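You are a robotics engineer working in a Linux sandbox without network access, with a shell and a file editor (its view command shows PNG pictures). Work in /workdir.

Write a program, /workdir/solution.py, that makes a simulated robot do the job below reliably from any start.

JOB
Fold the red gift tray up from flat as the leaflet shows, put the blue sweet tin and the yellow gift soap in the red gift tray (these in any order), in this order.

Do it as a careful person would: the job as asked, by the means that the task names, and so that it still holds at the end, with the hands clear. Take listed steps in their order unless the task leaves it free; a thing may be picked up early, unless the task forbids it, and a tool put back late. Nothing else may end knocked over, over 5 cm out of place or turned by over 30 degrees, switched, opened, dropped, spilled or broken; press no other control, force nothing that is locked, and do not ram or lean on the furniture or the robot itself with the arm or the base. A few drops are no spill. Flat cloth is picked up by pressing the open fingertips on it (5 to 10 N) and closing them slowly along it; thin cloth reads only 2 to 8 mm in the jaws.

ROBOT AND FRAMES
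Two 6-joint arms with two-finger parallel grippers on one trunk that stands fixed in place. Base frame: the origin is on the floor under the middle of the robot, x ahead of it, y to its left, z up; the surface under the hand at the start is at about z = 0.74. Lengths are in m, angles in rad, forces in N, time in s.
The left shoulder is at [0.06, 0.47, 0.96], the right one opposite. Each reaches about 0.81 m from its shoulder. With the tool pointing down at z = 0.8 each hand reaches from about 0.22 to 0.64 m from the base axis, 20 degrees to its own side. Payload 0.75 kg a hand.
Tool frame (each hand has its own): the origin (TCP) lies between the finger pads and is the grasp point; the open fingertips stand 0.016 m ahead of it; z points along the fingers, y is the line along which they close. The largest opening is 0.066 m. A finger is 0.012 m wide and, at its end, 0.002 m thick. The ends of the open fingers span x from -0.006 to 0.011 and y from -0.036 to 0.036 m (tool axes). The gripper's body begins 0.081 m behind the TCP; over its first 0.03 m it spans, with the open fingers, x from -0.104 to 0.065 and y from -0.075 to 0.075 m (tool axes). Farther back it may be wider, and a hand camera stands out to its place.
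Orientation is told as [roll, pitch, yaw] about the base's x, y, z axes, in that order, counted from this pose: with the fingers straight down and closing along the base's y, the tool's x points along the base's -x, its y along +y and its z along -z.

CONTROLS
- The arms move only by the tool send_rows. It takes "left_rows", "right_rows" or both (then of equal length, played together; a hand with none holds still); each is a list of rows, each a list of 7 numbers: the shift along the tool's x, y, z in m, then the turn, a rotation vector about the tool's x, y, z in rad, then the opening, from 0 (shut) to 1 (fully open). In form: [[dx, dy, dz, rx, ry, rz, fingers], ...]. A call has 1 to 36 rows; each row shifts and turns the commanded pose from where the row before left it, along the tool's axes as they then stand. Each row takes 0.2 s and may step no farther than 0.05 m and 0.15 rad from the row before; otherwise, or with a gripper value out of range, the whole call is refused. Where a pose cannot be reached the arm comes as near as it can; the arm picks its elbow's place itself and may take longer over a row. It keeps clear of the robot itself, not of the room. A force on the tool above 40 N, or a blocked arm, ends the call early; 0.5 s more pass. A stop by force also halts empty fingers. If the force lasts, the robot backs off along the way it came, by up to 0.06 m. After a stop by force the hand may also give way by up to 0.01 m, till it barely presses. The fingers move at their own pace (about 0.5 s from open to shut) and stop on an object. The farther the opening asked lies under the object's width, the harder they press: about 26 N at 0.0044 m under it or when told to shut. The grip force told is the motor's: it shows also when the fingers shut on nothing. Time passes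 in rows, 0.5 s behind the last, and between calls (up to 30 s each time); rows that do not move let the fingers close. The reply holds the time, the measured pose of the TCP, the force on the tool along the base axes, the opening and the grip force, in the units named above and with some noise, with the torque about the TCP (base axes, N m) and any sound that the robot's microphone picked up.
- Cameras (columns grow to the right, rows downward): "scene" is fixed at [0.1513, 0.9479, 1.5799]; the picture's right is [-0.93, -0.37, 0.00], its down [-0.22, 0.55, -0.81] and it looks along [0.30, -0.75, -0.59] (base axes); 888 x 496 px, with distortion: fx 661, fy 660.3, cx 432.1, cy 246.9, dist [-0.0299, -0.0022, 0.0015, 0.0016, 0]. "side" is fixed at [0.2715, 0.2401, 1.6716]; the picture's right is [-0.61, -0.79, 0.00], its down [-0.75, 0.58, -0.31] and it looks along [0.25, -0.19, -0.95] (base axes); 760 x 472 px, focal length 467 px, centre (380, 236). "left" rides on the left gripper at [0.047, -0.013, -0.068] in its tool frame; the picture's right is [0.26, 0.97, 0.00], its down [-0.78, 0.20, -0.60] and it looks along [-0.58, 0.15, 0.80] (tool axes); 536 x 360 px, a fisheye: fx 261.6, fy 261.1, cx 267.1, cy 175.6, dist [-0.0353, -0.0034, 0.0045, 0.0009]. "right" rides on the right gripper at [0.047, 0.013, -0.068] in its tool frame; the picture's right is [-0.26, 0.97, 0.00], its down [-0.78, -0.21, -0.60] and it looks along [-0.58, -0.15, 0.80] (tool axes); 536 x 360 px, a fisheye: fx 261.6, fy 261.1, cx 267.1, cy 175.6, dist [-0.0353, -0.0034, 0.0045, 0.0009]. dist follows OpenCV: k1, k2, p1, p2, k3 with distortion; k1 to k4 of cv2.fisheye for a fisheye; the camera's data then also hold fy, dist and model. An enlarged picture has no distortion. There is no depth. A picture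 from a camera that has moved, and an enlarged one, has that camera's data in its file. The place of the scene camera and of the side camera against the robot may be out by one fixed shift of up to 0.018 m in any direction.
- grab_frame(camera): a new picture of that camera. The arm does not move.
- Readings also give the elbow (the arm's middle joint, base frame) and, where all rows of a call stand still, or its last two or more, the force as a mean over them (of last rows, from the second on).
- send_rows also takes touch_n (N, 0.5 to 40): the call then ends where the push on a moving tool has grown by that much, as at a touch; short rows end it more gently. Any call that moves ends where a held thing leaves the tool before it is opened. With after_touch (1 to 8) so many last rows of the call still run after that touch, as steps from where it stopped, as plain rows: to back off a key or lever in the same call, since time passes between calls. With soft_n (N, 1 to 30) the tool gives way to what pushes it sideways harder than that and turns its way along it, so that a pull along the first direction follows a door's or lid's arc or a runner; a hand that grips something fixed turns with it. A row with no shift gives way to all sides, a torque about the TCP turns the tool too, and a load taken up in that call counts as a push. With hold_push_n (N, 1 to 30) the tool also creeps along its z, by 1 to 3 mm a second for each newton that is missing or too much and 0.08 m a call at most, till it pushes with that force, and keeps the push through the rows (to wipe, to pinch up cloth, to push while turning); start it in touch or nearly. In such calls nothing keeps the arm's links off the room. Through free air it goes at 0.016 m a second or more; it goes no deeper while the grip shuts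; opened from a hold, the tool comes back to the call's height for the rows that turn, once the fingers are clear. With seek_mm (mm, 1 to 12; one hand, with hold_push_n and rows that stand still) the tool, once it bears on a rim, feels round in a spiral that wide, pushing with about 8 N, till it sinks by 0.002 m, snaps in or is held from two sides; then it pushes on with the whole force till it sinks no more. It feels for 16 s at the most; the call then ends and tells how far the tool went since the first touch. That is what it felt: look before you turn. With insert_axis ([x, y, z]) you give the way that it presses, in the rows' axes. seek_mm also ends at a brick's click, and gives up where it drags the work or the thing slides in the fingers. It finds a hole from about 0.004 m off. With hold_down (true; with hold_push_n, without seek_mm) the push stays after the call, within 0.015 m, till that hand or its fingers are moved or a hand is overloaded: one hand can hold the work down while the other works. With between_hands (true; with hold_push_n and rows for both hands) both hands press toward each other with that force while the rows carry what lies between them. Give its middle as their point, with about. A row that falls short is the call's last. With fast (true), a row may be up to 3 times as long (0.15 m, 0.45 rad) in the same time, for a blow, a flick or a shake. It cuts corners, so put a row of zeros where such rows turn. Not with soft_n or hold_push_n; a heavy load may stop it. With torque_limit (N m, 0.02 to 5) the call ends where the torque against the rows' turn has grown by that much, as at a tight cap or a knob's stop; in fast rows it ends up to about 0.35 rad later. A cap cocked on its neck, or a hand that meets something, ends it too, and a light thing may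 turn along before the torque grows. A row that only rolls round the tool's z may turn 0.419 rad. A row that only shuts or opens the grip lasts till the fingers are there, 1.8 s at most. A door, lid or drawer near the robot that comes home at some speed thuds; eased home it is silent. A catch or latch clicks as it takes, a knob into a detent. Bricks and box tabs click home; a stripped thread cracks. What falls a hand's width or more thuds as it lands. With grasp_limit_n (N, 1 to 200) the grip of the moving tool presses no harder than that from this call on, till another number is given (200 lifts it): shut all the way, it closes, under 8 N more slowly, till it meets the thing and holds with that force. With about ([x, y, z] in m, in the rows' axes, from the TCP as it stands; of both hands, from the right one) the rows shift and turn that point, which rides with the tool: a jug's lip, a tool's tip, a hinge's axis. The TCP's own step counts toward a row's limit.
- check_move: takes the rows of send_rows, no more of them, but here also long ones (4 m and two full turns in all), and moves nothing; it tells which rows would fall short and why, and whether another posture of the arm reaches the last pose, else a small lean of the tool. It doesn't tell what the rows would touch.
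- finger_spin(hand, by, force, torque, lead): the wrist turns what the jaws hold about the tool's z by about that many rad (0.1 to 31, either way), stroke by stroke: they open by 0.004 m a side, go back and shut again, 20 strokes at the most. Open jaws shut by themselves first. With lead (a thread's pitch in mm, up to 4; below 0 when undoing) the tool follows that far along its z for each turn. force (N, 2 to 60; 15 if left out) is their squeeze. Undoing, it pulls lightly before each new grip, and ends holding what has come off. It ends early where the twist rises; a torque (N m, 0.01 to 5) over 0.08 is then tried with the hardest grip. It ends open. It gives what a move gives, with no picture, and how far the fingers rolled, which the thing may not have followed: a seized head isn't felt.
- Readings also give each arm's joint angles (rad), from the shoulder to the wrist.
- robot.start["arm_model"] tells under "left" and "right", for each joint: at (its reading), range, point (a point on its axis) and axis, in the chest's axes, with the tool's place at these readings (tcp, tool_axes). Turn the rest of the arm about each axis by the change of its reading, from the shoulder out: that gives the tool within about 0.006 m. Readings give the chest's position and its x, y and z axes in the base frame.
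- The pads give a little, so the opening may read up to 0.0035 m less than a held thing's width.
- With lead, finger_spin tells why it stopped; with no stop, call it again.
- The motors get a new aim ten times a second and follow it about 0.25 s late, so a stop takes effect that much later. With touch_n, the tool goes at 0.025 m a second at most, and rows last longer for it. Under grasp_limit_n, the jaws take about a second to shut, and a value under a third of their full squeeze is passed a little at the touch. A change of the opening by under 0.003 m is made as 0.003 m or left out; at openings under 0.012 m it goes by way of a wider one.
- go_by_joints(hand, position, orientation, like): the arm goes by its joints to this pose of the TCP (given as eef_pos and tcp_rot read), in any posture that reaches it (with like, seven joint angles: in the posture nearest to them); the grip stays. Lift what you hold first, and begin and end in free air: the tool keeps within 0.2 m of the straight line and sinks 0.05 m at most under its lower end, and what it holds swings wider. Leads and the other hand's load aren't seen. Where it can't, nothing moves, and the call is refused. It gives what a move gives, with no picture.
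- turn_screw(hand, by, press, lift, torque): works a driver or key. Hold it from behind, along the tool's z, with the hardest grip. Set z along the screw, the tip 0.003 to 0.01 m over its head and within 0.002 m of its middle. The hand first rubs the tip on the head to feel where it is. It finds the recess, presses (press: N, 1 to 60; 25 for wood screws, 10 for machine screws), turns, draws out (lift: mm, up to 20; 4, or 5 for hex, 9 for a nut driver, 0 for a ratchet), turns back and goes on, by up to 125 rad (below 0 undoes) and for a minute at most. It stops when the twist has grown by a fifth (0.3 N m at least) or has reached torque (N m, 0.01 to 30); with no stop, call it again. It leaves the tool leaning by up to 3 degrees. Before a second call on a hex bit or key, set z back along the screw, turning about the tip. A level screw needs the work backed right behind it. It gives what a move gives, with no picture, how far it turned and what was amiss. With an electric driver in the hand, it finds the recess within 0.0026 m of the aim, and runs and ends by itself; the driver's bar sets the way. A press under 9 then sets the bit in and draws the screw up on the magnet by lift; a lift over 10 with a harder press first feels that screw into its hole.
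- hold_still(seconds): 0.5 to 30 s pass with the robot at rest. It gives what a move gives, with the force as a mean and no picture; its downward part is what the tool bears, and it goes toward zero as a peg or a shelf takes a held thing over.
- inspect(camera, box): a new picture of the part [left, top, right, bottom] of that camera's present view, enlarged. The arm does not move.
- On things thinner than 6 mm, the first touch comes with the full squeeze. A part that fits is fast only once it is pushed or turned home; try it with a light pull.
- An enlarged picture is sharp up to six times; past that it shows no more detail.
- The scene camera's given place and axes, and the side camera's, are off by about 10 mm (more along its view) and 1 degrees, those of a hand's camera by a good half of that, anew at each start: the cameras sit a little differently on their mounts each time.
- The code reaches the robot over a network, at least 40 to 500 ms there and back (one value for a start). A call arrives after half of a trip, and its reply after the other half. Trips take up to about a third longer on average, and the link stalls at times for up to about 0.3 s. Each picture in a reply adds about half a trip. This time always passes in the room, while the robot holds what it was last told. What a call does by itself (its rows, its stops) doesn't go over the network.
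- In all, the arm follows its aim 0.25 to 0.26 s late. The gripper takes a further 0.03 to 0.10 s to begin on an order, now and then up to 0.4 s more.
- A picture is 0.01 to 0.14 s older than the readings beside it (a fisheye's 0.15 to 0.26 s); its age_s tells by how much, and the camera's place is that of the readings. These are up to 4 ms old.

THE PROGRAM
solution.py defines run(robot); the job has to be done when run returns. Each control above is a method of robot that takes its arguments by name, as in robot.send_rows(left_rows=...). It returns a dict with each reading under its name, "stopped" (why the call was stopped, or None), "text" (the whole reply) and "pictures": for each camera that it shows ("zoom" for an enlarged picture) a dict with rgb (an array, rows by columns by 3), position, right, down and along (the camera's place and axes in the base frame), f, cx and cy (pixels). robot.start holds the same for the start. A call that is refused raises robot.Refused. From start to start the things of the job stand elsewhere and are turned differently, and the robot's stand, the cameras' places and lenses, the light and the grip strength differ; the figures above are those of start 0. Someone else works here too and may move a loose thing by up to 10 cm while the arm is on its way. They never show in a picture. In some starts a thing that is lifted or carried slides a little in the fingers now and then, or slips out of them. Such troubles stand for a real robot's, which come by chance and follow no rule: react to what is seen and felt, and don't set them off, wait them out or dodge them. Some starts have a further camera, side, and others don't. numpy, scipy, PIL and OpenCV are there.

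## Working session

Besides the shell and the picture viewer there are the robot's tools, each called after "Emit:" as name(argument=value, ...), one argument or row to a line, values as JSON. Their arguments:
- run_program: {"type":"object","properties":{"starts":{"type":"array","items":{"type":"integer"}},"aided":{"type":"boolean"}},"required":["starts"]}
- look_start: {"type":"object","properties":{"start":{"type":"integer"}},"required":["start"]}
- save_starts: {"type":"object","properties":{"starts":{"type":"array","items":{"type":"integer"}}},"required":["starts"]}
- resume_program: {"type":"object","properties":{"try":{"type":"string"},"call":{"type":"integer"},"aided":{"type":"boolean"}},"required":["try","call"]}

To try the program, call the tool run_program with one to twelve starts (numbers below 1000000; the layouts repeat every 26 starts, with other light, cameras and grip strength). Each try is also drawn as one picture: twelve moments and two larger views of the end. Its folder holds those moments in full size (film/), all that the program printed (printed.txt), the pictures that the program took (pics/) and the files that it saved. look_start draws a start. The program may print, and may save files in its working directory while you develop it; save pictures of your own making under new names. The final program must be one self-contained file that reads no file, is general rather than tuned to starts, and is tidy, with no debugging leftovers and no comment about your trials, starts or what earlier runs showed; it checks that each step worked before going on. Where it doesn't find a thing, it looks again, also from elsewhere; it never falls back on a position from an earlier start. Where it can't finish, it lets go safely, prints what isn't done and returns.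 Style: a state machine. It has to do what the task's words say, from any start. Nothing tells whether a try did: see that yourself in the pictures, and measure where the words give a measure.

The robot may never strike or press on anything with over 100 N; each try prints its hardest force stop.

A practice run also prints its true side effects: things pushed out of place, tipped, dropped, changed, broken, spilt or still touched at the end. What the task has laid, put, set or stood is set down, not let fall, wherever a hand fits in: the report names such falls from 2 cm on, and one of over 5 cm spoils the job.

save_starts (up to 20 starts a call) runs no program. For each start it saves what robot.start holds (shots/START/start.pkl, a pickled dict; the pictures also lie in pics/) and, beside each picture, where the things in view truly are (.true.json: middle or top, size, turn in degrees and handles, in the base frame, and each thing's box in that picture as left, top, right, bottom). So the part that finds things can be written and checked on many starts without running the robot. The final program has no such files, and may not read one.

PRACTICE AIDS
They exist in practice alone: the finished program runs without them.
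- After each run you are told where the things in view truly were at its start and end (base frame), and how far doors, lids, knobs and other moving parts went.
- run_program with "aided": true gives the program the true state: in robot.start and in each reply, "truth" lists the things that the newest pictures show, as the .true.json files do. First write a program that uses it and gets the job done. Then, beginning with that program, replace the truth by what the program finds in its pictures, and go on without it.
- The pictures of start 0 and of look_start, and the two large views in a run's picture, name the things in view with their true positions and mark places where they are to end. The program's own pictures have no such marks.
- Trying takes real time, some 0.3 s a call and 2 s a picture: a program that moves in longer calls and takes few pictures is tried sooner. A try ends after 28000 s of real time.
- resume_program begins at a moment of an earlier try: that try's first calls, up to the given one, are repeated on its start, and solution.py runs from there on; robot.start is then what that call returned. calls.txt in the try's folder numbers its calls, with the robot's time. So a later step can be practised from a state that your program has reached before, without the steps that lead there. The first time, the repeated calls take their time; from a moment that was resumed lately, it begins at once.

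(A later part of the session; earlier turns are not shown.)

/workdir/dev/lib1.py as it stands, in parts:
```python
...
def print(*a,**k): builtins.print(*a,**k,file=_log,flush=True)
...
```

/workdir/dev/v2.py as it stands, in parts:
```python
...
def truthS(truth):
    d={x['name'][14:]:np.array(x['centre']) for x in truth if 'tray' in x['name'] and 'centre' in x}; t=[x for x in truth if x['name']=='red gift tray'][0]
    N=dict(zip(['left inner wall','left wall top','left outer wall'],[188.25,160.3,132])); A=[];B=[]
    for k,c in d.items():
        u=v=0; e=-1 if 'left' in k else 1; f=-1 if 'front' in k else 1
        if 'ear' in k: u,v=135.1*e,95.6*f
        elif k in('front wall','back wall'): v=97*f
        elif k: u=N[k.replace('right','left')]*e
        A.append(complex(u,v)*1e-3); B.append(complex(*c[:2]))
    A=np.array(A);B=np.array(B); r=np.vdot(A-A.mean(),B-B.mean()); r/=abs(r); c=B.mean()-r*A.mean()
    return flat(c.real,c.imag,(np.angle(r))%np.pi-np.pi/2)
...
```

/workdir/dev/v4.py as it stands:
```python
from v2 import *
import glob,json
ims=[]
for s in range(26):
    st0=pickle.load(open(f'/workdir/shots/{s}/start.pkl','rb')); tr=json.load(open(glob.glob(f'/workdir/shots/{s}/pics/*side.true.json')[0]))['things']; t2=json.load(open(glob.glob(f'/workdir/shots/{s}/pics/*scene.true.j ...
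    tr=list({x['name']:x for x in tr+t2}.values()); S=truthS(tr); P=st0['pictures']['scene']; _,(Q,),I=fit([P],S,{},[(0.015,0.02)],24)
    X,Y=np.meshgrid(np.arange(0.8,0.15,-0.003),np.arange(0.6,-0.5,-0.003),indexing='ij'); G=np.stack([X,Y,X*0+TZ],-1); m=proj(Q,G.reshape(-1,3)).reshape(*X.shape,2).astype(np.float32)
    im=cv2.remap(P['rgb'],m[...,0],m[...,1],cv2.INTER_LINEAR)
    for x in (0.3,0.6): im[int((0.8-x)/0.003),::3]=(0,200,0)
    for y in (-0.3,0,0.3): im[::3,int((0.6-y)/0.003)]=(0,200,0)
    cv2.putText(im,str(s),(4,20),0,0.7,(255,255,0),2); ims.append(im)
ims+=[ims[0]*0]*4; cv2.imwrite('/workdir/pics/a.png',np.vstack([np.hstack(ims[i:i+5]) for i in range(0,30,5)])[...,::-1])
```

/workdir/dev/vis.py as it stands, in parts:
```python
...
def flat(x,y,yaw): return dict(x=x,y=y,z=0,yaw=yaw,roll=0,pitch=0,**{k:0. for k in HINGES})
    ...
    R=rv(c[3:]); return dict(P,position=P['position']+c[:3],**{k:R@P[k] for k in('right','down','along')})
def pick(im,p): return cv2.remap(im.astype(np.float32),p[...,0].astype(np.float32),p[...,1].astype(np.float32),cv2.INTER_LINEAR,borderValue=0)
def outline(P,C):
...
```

View /workdir/runs/051_start0/film.png

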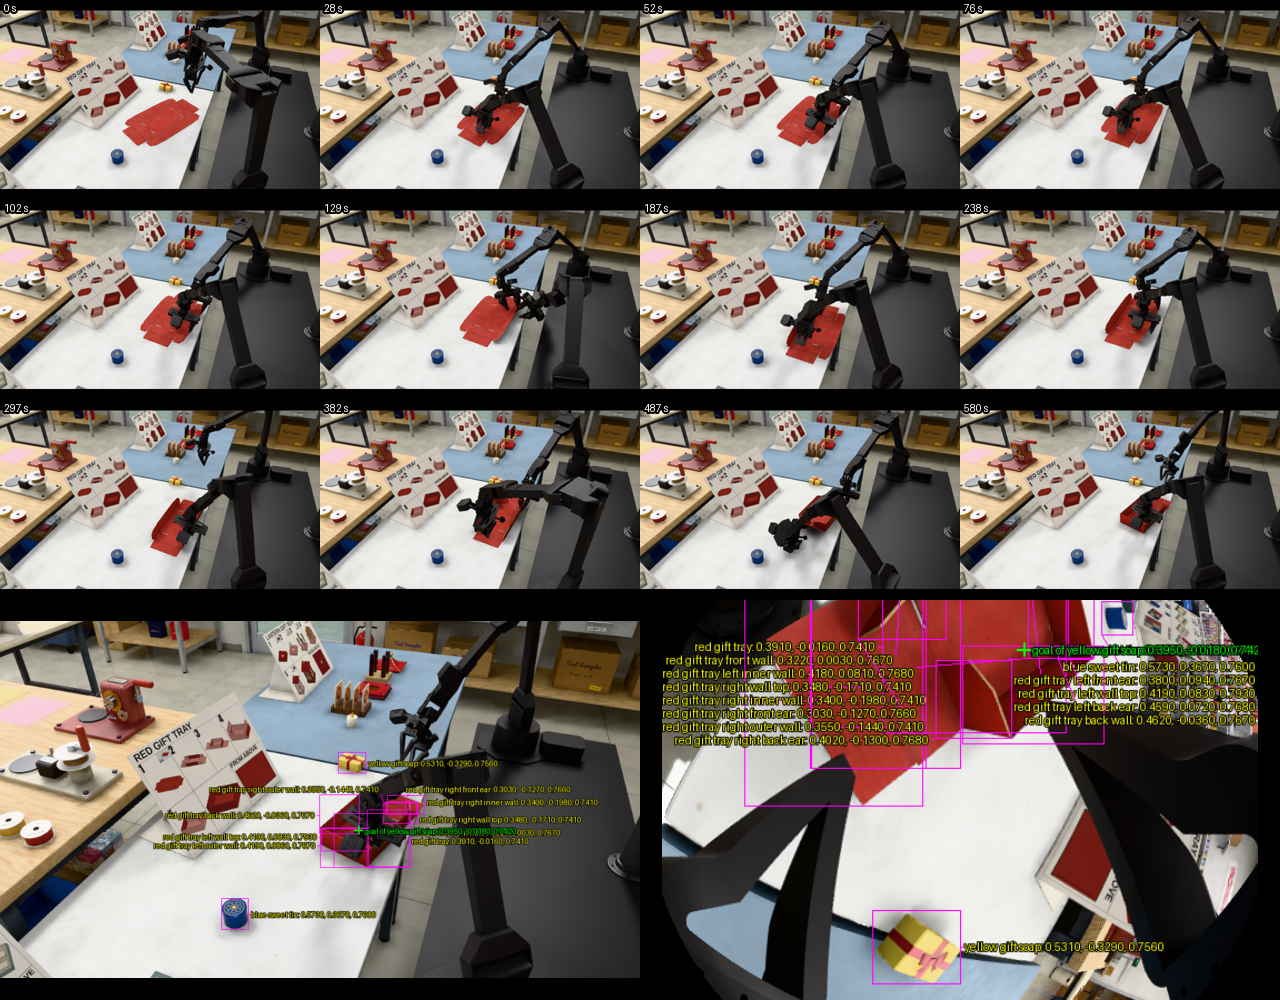

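```bash
cd /workdir/dev; python - <<'E'
import re
s=open('v2.py').read()
s=s.replace("    A=np.array(A);B=np.array(B);","    if len(A)<3: return flat(*t['centre'][:2],np.radians(t['yaw'])%np.pi-np.pi/2)\n    A=np.array(A);B=np.array(B);")
open('v2.py','w').write(s)
s=open('vis.py').read()
s=s.replace("def pick(im,p): return cv2","def pick(im,p): return np.zeros(p.shape[:-1]) if p.size==0 else cv2")
open('vis.py','w').write(s)
E
python v4.py; cat /workdir/runs/052_start0/printed.txt | head -5; python - <<'E'
import pickle
s=pickle.load(open('/workdir/runs/052_start0/start.pkl','rb'))
print(s.keys()); print(s['text'][:1500]); 
for k,v in s['pictures'].items(): print(k,{a:(b if a!='rgb' else b.shape) for a,b in v.items()})
import pprint; pprint.pprint(s['arm_model']['left'],width=200)
E
```

```text
dict_keys(['stopped', 'text', 'time_s', 'left_eef_pos', 'left_tcp_rot', 'left_contact_force', 'left_torque', 'left_gripper_width', 'left_gripper_force', 'left_joint angles', 'left_elbow', 'right_eef_pos', 'right_tcp_rot', 'right_contact_force', 'right_torque', 'right_gripper_width', 'right_gripper_force', 'right_joint angles', 'right_elbow', 'chest position', 'chest axes', 'truth', 'pictures', 'arm_model'])
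time_s: 0.0
left_eef_pos: [0.3149, 0.162, 1.065]
left_tcp_rot: [0.007, 0.007, 0.0]
left_contact_force: [0.5, 0.4, 0.4]
left_torque: [-0.02, -0.02, 0.01]
left_gripper_width: 0.066
left_gripper_force: 0.0
left_joint angles: [0.88, 0.145, 0.0, 1.37, 0.002, 1.637, 0.878]
left_elbow: [0.125, 0.391, 1.248]
right_eef_pos: [0.3415, -0.0932, 1.0264]
right_tcp_rot: [-0.012, 0.007, 0.002]
right_contact_force: [0.3, -0.4, 0.0]
right_torque: [-0.02, -0.03, 0.01]
right_gripper_width: 0.066
right_gripper_force: 0.1
right_joint angles: [0.93, 0.407, 0.0, 1.117, 0.0, 1.632, 0.927]
right_elbow: [0.1641, -0.331, 1.2121]
chest position: [-0.0, -0.0001, 0.96]
chest axes: [[1.0, 0.0, 0.0], [0.0, 1.0, 0.0], [0.0, 0.0, 1.0]]
scene {'position': array([0.1513, 0.9479, 1.5799]), 'right': array([-0.9291, -0.3699,  0.    ]), 'down': array([-0.2189,  0.5497, -0.8062]), 'along': array([ 0.2982, -0.749 , -0.5917]), 'f': 661.0, 'cx': 432.1, 'cy': 246.9, 'fy': 660.3, 'dist': array([-0.0299, -0.0022,  0.0015,  0.0016,  0.    ]), 'model': 'radial', 'age_s': 0.034, 'rgb': (496, 888, 3)}
right {'position': array([ 0.2946, -0.0791,  1.0946]), 'right': array([ 0.2545,  0.967 , -0.0121]), 'down': array([ 0.7798, -0.1978,  0.594 ]), 'along': array([ 0.572 , -0.1605, -0.8044]), 'f': 261.6, 'cx': 267.1, 'cy': 175.6, 'fy': 261.1, 'dist': array([-0.0353, -0.0034,  0.0045,  0.0009]), 'model': 'fisheye', 'age_s': 0.214, 'rgb': (360, 536, 3)}
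left {'position': array([0.2678, 0.1491, 1.1328]), 'right': array([-0.2561,  0.9666,  0.0098]), 'down': array([0.7792, 0.2004, 0.5938]), 'along': array([ 0.572 ,  0.1596, -0.8045]), 'f': 261.6, 'cx': 267.1, 'cy': 175.6, 'fy': 261.1, 'dist': array([-0.0353, -0.0034,  0.0045,  0.0009]), 'model': 'fisheye', 'age_s': 0.243, 'rgb': (360, 536, 3)}
side {'position': array([0.2715, 0.2401, 1.6716]), 'right': array([-0.607 , -0.7947,  0.    ]), 'down': array([-0.7545,  0.5763, -0.314 ]), 'along': array([ 0.2495, -0.1906, -0.9494]), 'f': 467.4, 'cx': 380.0, 'cy': 236.0, 'age_s': 0.024, 'rgb': (472, 760, 3)}
{'at': [0.87912, 0.14521, 0.00017, 1.37078, 0.00122, 1.63642, 0.8779],
 'axis': [[0.0, 0.0, -1.0], [0.7702, 0.6378, 0.0], [0.0, 0.0, 0.0], [0.7702, 0.6378, 0.0], [-0.6369, 0.769, -0.0548], [0.7702, 0.6378, -0.0012], [0.0079, -0.0076, 0.9999]],
 'point': [[0.06, 0.47, -0.048], [0.06, 0.47, 0.0], [0.06, 0.47, 0.0], [0.1253, 0.3912, 0.2882], [0.2526, 0.2374, 0.2992], [0.3163, 0.1605, 0.3047], [0.3155, 0.1613, 0.1999]],
 'range': [[-3.05433, 3.05433], [-1.81514, 1.22173], [0.0, 0.0], [0.03491, 3.10669], [-3.05433, 3.05433], [-1.8326, 2.19911], [-3.05433, 3.05433]],
 'slides': [False, False, False, False, False, False, False],
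 'tcp': [0.3148, 0.162, 0.1049],
 'tool_axes': [[-1.0, 0.0006, 0.0071], [0.0006, 1.0, 0.0076], [-0.0071, 0.0076, -0.9999]]}
```

View /workdir/pics/a.png

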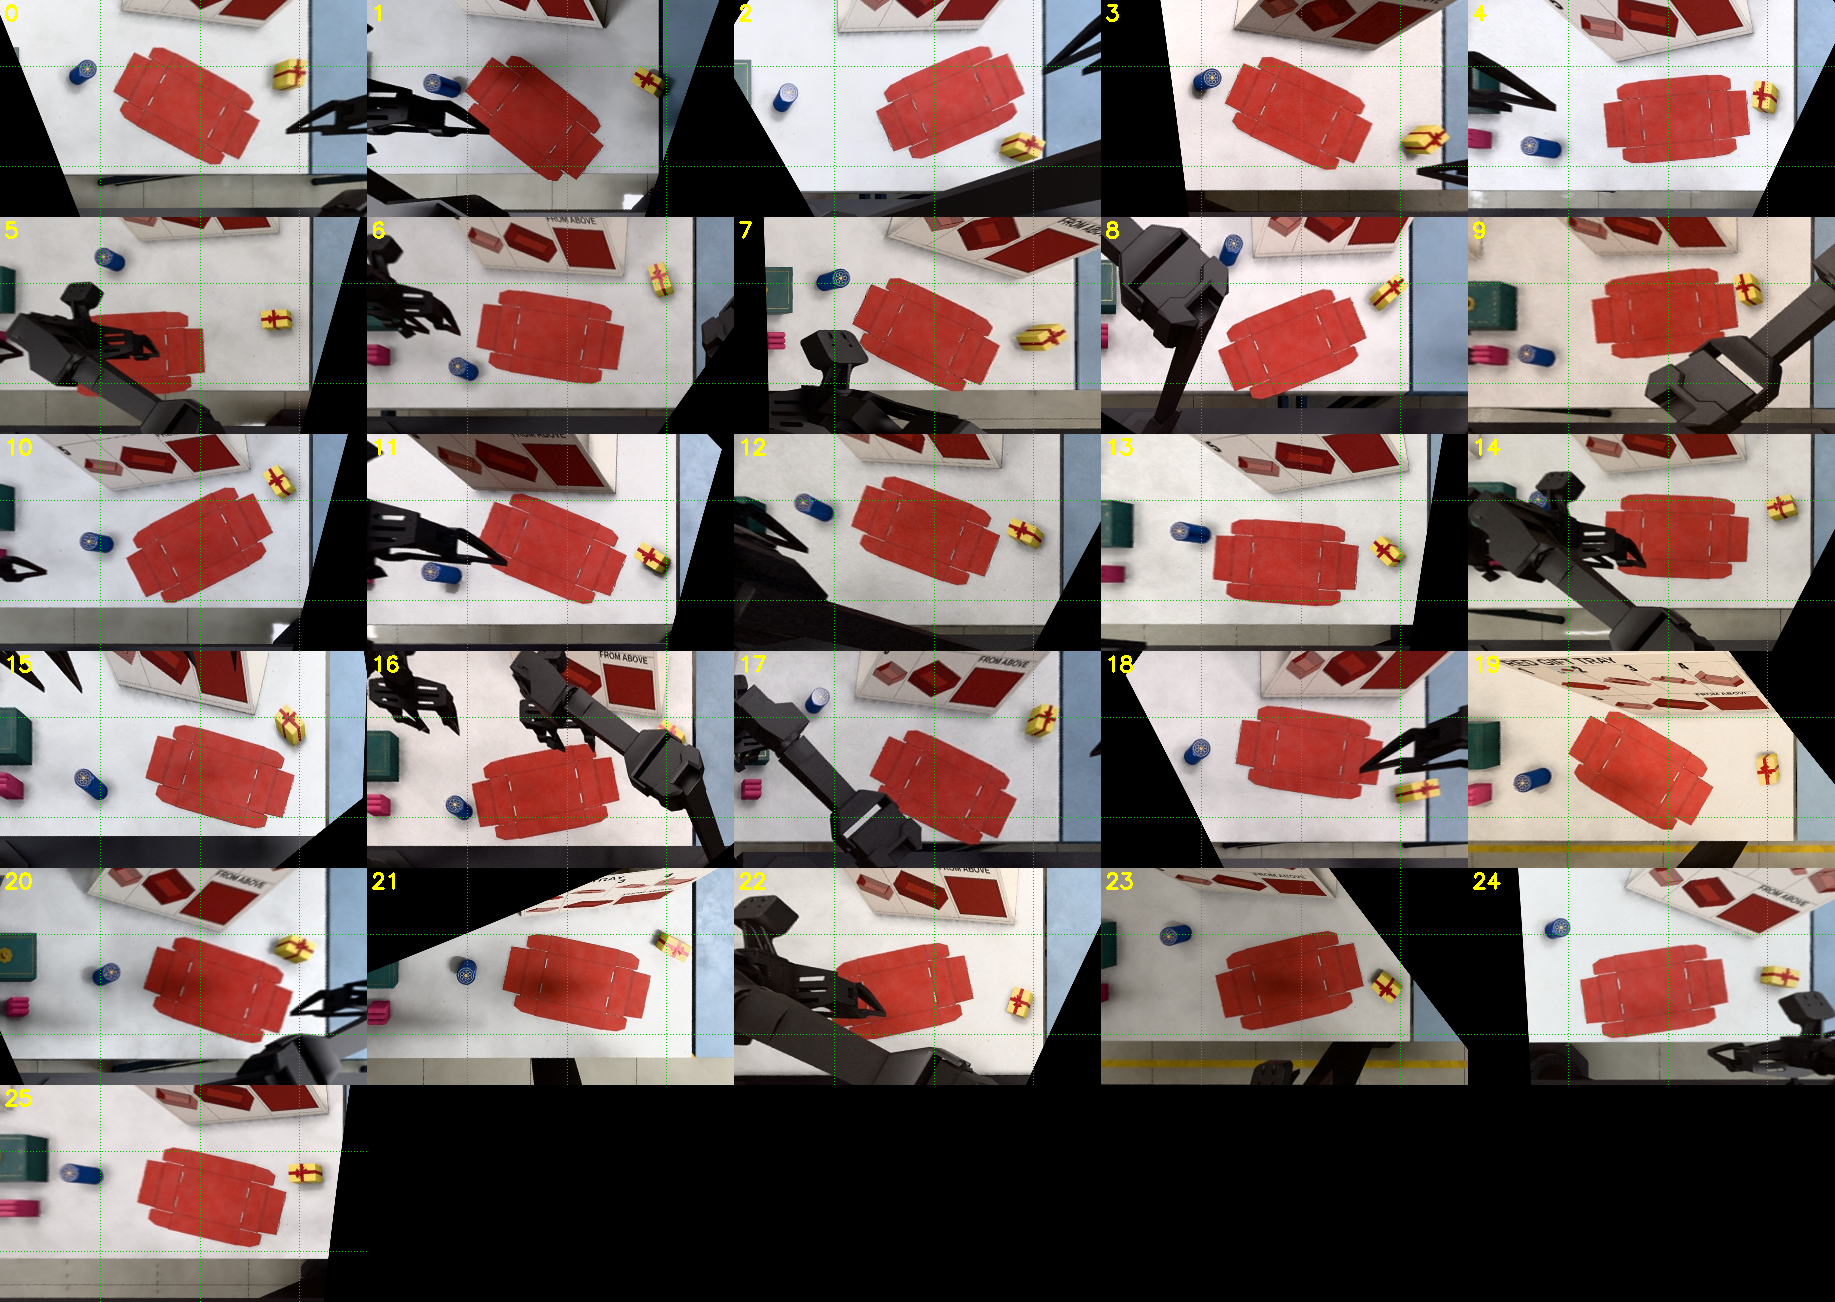

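```bash
cd /workdir/dev; cat an1.py an2.py; python an2.py 2>&1 | tail -30; python v2.py 052_start0 052_start1 052_start2 052_start5 | tail -4 | cut -c1-200; python v3.py | tail -9
```

```text
import pickle,numpy as np,sys
from lib1 import *
import builtins; print=builtins.print
for run in sys.argv[1:]:
    d='/workdir/runs/'+run; S=pickle.load(open(d+'/states.pkl','rb')); st0=pickle.load(open(d+'/start.pkl','rb')); K={h:Kin(st0,h) for h in HANDS}
    for h in HANDS:
        E=[];prev=None;P=[]
        for n in sorted(S):
            s=pickle.loads(S[n]); g=s['goal_'][h]; q=np.array(s['last'][h+'_joint angles'])[[0,1,3,4,5,6]]
            if prev is not None and np.allclose(prev,g['X']): continue
            prev=g['X']
            if g['X'][2]>0.815 and not g['F'].any() and not s['last']['stopped']:
                p=np.array(s['last'][h+'_eef_pos']); R=rpy2R(s['last'][h+'_tcp_rot'])
                E.append(K[h].ik(p,R,q)[0]-s['qd'][h]); P.append(p+R@TIP-g['X']-UP*s['dz'][h])
        E=np.array(E)*1000; P=np.array(P)*1000
        print(run,h,len(E),'q med',np.median(E,0).round(0),'sd',E.std(0).round(0),'pos med',np.median(P,0).round(0),'sd',P.std(0).round(0),'dz',[round(x*1000) for x in sorted({round(pickle.loads(S[n])['dz'][h],3) for n in S})])
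import pickle,numpy as np,sys
from lib1 import *
import builtins; print=builtins.print
run,h=sys.argv[1:3]
d='/workdir/runs/'+run; S=pickle.load(open(d+'/states.pkl','rb')); st0=pickle.load(open(d+'/start.pkl','rb')); K=Kin(st0,h)
prev=None; qp=None
for n in sorted(S):
    s=pickle.loads(S[n]); g=s['goal_'][h]; q=np.array(s['last'][h+'_joint angles'])[[0,1,3,4,5,6]]
    if prev is not None and np.allclose(prev,g['X']): continue
    prev=g['X']
    if g['X'][2]>0.765 and not g['F'].any() and not s['last']['stopped'] and g['w']>0.02:
        p=np.array(s['last'][h+'_eef_pos']); R=rpy2R(s['last'][h+'_tcp_rot'])
        print(n,g['X'].round(2),'e',((K.ik(p,R,q)[0]-s['qd'][h])*1000).round(0),'dq',((s['qd'][h]-qp)*1000).round(0) if qp is not None else '',((p+R@TIP-g['X']-UP*s['dz'][h])*1000).round(0), np.round(s['last'][h+'_contact_force']))
    qp=s['qd'][h]
Traceback (most recent call last):
  File "/workdir/dev/an2.py", line 4, in <module>
    run,h=sys.argv[1:3]
    ^^^^^
ValueError: not enough values to unpack (expected 2, got 0)
3.359203577041626 [99, 100, 100, 94, 99, 95, 97, 97, 97, 100, 95, 98, 100, 99, 100, 99, 97, 96, 93, 98, 94, 91, 100, 100, 99, 100, 99, 98, 98, 98, 98, 100, 99, 99]
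3.391842842102051 [98, 97, 100, 100, 100, 100, 99, 97, 99, 96, 99, 98, 100, 99, 100, 99, 100, 98, 98, 98, 99, 100, 100, 100, 98, 100, 100, 100, 100, 100, 100, 99, 100, 100]
2.926389455795288 [91, 100, 97, 97, 99, 99, 99, 99, 98, 98, 100, 99, 100, 100, 100, 100, 99, 99, 92, 97, 99, 94, 100, 98, 99, 99, 100, 99, 99, 100, 99, 99, 100, 100]
2.7894153594970703 [99, 100, 98, 100, 98, 100, 99, 100, 99, 100, 100, 100, 100, 99, 100, 99, 99, 99, 100, 100, 95, 97, 99, 99, 99, 97, 98, 98, 100, 100, 100, 100, 100, 100]
off+flex+base
start0 l chi 1.0 dq [-0.1 -0.5  0.  -0.1 -0.5 -2.1] cam [ 7.2 -8.  -5.6] [-0.3 -0.7  0.2] flex [ 0.  0.  0. -5. -2.  0.] [-3. -1. -5.] res 0.9 0.13 tip [2. 2. 3.]
start0 r chi 1.0 dq [-0.8 -0.1 -0.3  2.9  0.5  1.4] cam [-6.3  2.7  1.5] [-0.2 -0.7  0. ] flex [-0.  0.  0. -5. -5. -0.] [ 1. -3. -2.] res 1.0 0.12 tip [6. 6. 6.]
start1 l chi 0.9 dq [ 0.6 -0.5 -0.2 -2.9 -0.6 -0. ] cam [ 2.3 -5.7 -3.4] [-0.2  0.1  0.1] flex [ 0.  0.  3.  0.  0. -0.] [-2. -4. -3.] res 1.1 0.18 tip [4. 7. 7.]
start1 r chi 0.7 dq [-0.5 -0.6  0.5  1.3 -0.3  1.4] cam [ 6.4 -0.2 -7.7] [-0.   0.   0.2] flex [ 0.  1. -0.  0.  3.  0.] [-0. -0. -0.] res 0.6 0.09 tip [2. 4. 3.]
start2 l chi 0.7 dq [ 0.5 -0.1  0.6 -1.6 -0.2  2.8] cam [1.4 3.9 1.1] [ 0.3  0.  -0.3] flex [-0.  0. -2. -1. -3. -0.] [-0. -1.  1.] res 0.6 0.11 tip [3. 3. 4.]
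start2 r chi 0.9 dq [-0.2  0.3 -0.2 -0.5  1.2 -0.3] cam [-3.   5.8  2.2] [-0.1  0.2 -0.1] flex [ 0. -0. -0. -5. -5.  0.] [ 2. -0. -2.] res 0.9 0.11 tip [3. 6. 5.]
start5 l chi 1.2 dq [ 1.4  0.6 -0.9 -5.3 -2.8  2.4] cam [-4.5  2.1  1.2] [-0.2 -0.1 -0.2] flex [-0. -0.  1.  0. -3.  0.] [-13.  -4.  -0.] res 1.2 0.23 tip [13. 22. 17.]
start5 r chi 1.1 dq [-0.2 -1.1  1.   1.   0.1 -3.1] cam [-4.   2.1 -4.2] [ 0.  -0.3 -0.2] flex [ 0.  1. -5. -1. -4.  0.] [-1. -1. -7.] res 1.0 0.19 tip [2. 2. 4.]
```

```bash
cd /workdir/dev; python an1.py 052_start0 052_start1 052_start2 052_start5; python an2.py 052_start5 left | cut -c1-150 | head -22;  python an2.py 052_start1 right | cut -c1-150 | head -22
```

```text
052_start0 left 17 q med [-2. -1. -2.  0.  4. -4.] sd [ 2. 11. 22.  4. 13.  4.] pos med [1. 1. 1.] sd [1. 1. 4.] dz [0]
052_start0 right 16 q med [-1. -1.  1.  1. -1. -2.] sd [2. 7. 5. 5. 4. 5.] pos med [ 0. -0.  1.] sd [1. 1. 4.] dz [0]
052_start1 left 17 q med [  0.  -0.  -5. -12.   2.   6.] sd [ 2.  9. 12.  6.  7.  4.] pos med [2. 1. 1.] sd [1. 1. 3.] dz [0]
052_start1 right 17 q med [-3. -4.  2.  3. -2. -2.] sd [2. 8. 3. 7. 3. 6.] pos med [ 1. -0.  2.] sd [1. 1. 3.] dz [0]
052_start2 left 16 q med [-1.  2. -2. -1.  2. -1.] sd [ 2. 10.  7.  5.  6.  5.] pos med [ 0.  1. -1.] sd [1. 1. 4.] dz [0]
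052_start2 right 18 q med [-2.  4. -3.  0. -0. -4.] sd [ 2. 11.  6.  5.  5.  4.] pos med [ 1. -0.  0.] sd [1. 2. 4.] dz [0]
052_start5 left 17 q med [-1.  2. -4. -3.  1.  1.] sd [ 2.  7. 11.  3.  6.  3.] pos med [ 1. -0.  1.] sd [1. 1. 3.] dz [0]
052_start5 right 17 q med [-4. -4.  5.  2. -1. -5.] sd [ 2.  8.  4. 15.  3. 15.] pos med [ 1. -1.  1.] sd [1. 1. 3.] dz [0]
1 [0.33 0.36 0.95] e [-1. -2. -3.  0.  1. -1.] dq  [ 1. -0.  2.] [ 6. -2.  2.]
10 [0.44 0.18 0.91] e [-1. -5. -1. -3.  2.  4.] dq [  246.   727.  -865.    47.   290. -2174.] [1. 1. 3.] [-9.  7. -2.]
12 [0.48 0.21 0.88] e [-0. -4. -3. -1.  1.  1.] dq [   1.  163. -182. -226.   83.  705.] [ 1. -0.  3.] [-10.   8.  -2.]
14 [0.42 0.18 0.91] e [-1. 17. -6. -3.  2.  0.] dq [  43. -136.  150.  198.   20.  268.] [ 1.  1. -6.] [ 5. -6. -1.]
16 [0.41 0.23 0.83] e [ 3. -3.  2.  1.  0.  1.] dq [-342.  -63.  507.  565. -458.  389.] [-1. -1.  1.] [-6.  1. -0.]
18 [0.37 0.18 0.84] e [-2. -0. -2. -5.  1. -1.] dq [ 483.  -27. -129. -724.   85.  717.] [2. 1. 1.] [ 4. -5.  0.]
20 [0.4  0.21 0.83] e [-1.  2. -5. -6.  4. -1.] dq [ -88.  112. -113.  -15.   94.  110.] [2. 1. 0.] [-7.  5. -0.]
22 [0.36 0.18 0.84] e [ 0.  2. -4.  0.  0.  3.] dq [-281.   50.   75.  819.  118.   39.] [ 1. -1. -0.] [ 6. -2. -0.]
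24 [0.35 0.2  0.85] e [ 1. -5. -0. -1. -1.  2.] dq [ -43. -442.  708.  506. -715.  204.] [ 0. -0.  2.] [-3.  0. -2.]
26 [0.36 0.18 0.81] e [-0.  3. -5. -4.  3. -1.] dq [  313.   473.  -855. -1076.   715.   238.] [ 1.  0. -0.] [-2.  3. -1.]
28 [0.32 0.2  0.87] e [-0. 12. -6. -6.  1.  2.] dq [  52. -446.  495.  -12. -384.  104.] [ 1.  0. -3.] [ 7. -5. -1.]
30 [0.35 0.17 0.83] e [ 2. -5.  1. -3.  1.  4.] dq [ -84.  229. -191.  168.   71.  236.] [-0. -0.  2.] [-5.  4. -1.]
32 [0.42 0.07 0.92] e [ -1.   7. -36.  -3.  18.  -1.] dq [  146.   486. -1217.  -229.   760.   646.] [ 2. -0.  6.] [ 4. -5.  3.]
34 [0.34 0.17 0.82] e [-0. -4. -1. -8.  4.  5.] dq [  20. -539. 1310.  -75. -891.  491.] [1. 1. 2.] [-5.  5. -1.]
36 [0.46 0.06 0.84] e [  2.  14. -38.  -7.  19.   4.] dq [ -181.   639. -1223.   387.   640.   148.] [ 2. -1.  2.] [-15.  11.  -1.]
38 [0.34 0.13 0.9 ] e [-1. 11. -6. -7.  2.  4.] dq [  149.  -931.  1432.  -136. -1017.   111.] [ 2. -0. -3.] [ 6. -6. -2.]
40 [0.43 0.01 0.84] e [-4. 11. -6. -2.  9. -9.] dq [ 258.  677. -867. -800.  440.  157.] [ 2.  3. -4.] [-2.  4. -2.]
42 [0.33 0.36 0.95] e [-1.  6. -9.  1. -0.  1.] dq [ -692.  -973.   967.   602.   149. -2388.] [ 3. -1.  1.] [ 7. -4. -0.]
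1 [ 0.33 -0.36  0.95] e [-5.  1. -1. 11. -1. -7.] dq  [0. 1. 0.] [6. 3. 2.]
49 [ 0.45 -0.03  0.91] e [ -3. -11.   5.   3.  -2.  -0.] dq [  383.   717.  -791.   267.  -325. -3256.] [ 1. -1.  5.] [-5. -5. -1.]
51 [ 0.52 -0.13  0.85] e [ 1. -3.  2.  9. -2. -4.] dq [-175.   51.   87.  -97.  -77.  706.] [-1.  2.  2.] [5. 3. 0.]
53 [ 0.5  -0.09  0.82] e [ -4.  -2.   4.  18.  -0. -20.] dq [   5.   21.  212.  648. -331.   84.] [ 0. -1.  1.] [-4. -3. -0.]
55 [ 0.51 -0.15  0.91] e [-4. -5. -1.  9.  4. -3.] dq [   88.     7.  -476. -1015.   775.   256.] [ 0. -1.  3.] [-5. -4. -2.]
57 [ 0.31 -0.19  0.84] e [ -0.  -8.   4.  12.  -2. -12.] dq [ -39. -463. 1074.  799. -614.  206.] [-0.  1.  2.] [-2. -1. -3.]
59 [ 0.37 -0.07  0.92] e [ -4. -15.   0.   2.   1.   0.] dq [ 314.  150. -574. -765.  223.  206.] [ 2. -1.  7.] [-3. -5. -2.]
61 [ 0.42 -0.13  0.9 ] e [ -1. -16.   6.   2.  -4.  -0.] dq [-229.  421. -675.  235.  825.   23.] [0. 0. 6.] [-12. -10.  -2.]
63 [ 0.38 -0.06  0.85] e [-2.  2. -0. -3.  1. -2.] dq [  31. -104.  392.  351. -549.   40.] [ 1. -1. -1.] [-2. -2. -2.]
65 [ 0.38 -0.02  0.85] e [-4. -2. -4. -4.  2.  3.] dq [ 335.  208. -393. -793.  260.  288.] [ 3. -1.  3.] [ -6. -11.  -2.]
67 [ 0.49 -0.07  0.89] e [ 0. 13. -4.  1.  2. -2.] dq [-528. -117.  159.  930. -264.  175.] [-1.  0. -6.] [-0.  0. -2.]
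69 [ 0.34 -0.17  0.82] e [ -4. -11.   6.   8.  -3.  -4.] dq [ 232. -362.  775. -476. -294.  161.] [ 0. -0.  3.] [-2. -3. -2.]
71 [0.42 0.01 0.85] e [-2. -4.  6. -9. -3.  8.] dq [ 279.  462. -836. -594.  237.  457.] [ 2. -2.  1.] [ -4. -10.  -1.]
73 [ 0.41 -0.14  0.9 ] e [-3.  8.  0.  7. -5. -6.] dq [-426. -445.  535.  775.  -27.   97.] [ 1.  0. -4.] [ 7.  6. -1.]
75 [ 0.32 -0.1   0.88] e [ -5. -11.   1.   3.  -2.  -2.] dq [ 97.  69.   1. 204. 133.   8.] [ 2. -0.  5.] [-2. -1. -1.]
77 [ 0.31 -0.08  0.83] e [-3. -9.  4. -2. -4.  1.] dq [ 135.  -36.  212. -109. -424.  490.] [ 2. -1.  3.] [ 2.  1. -0.]
79 [0.36 0.04 0.81] e [ -3.   3. -15.  -0.  10.   3.] dq [   57.   602. -1072.   -80.   618.   229.] [2. 0. 3.] [ -8. -13.   1.]
81 [ 0.33 -0.36  0.95] e [ -6.  -0.   2.  11.  -8. -10.] dq [ -559. -1181.  1369.  -279.  -166.  -168.] [ 1.  1. -1.] [7. 3. 0.]
```

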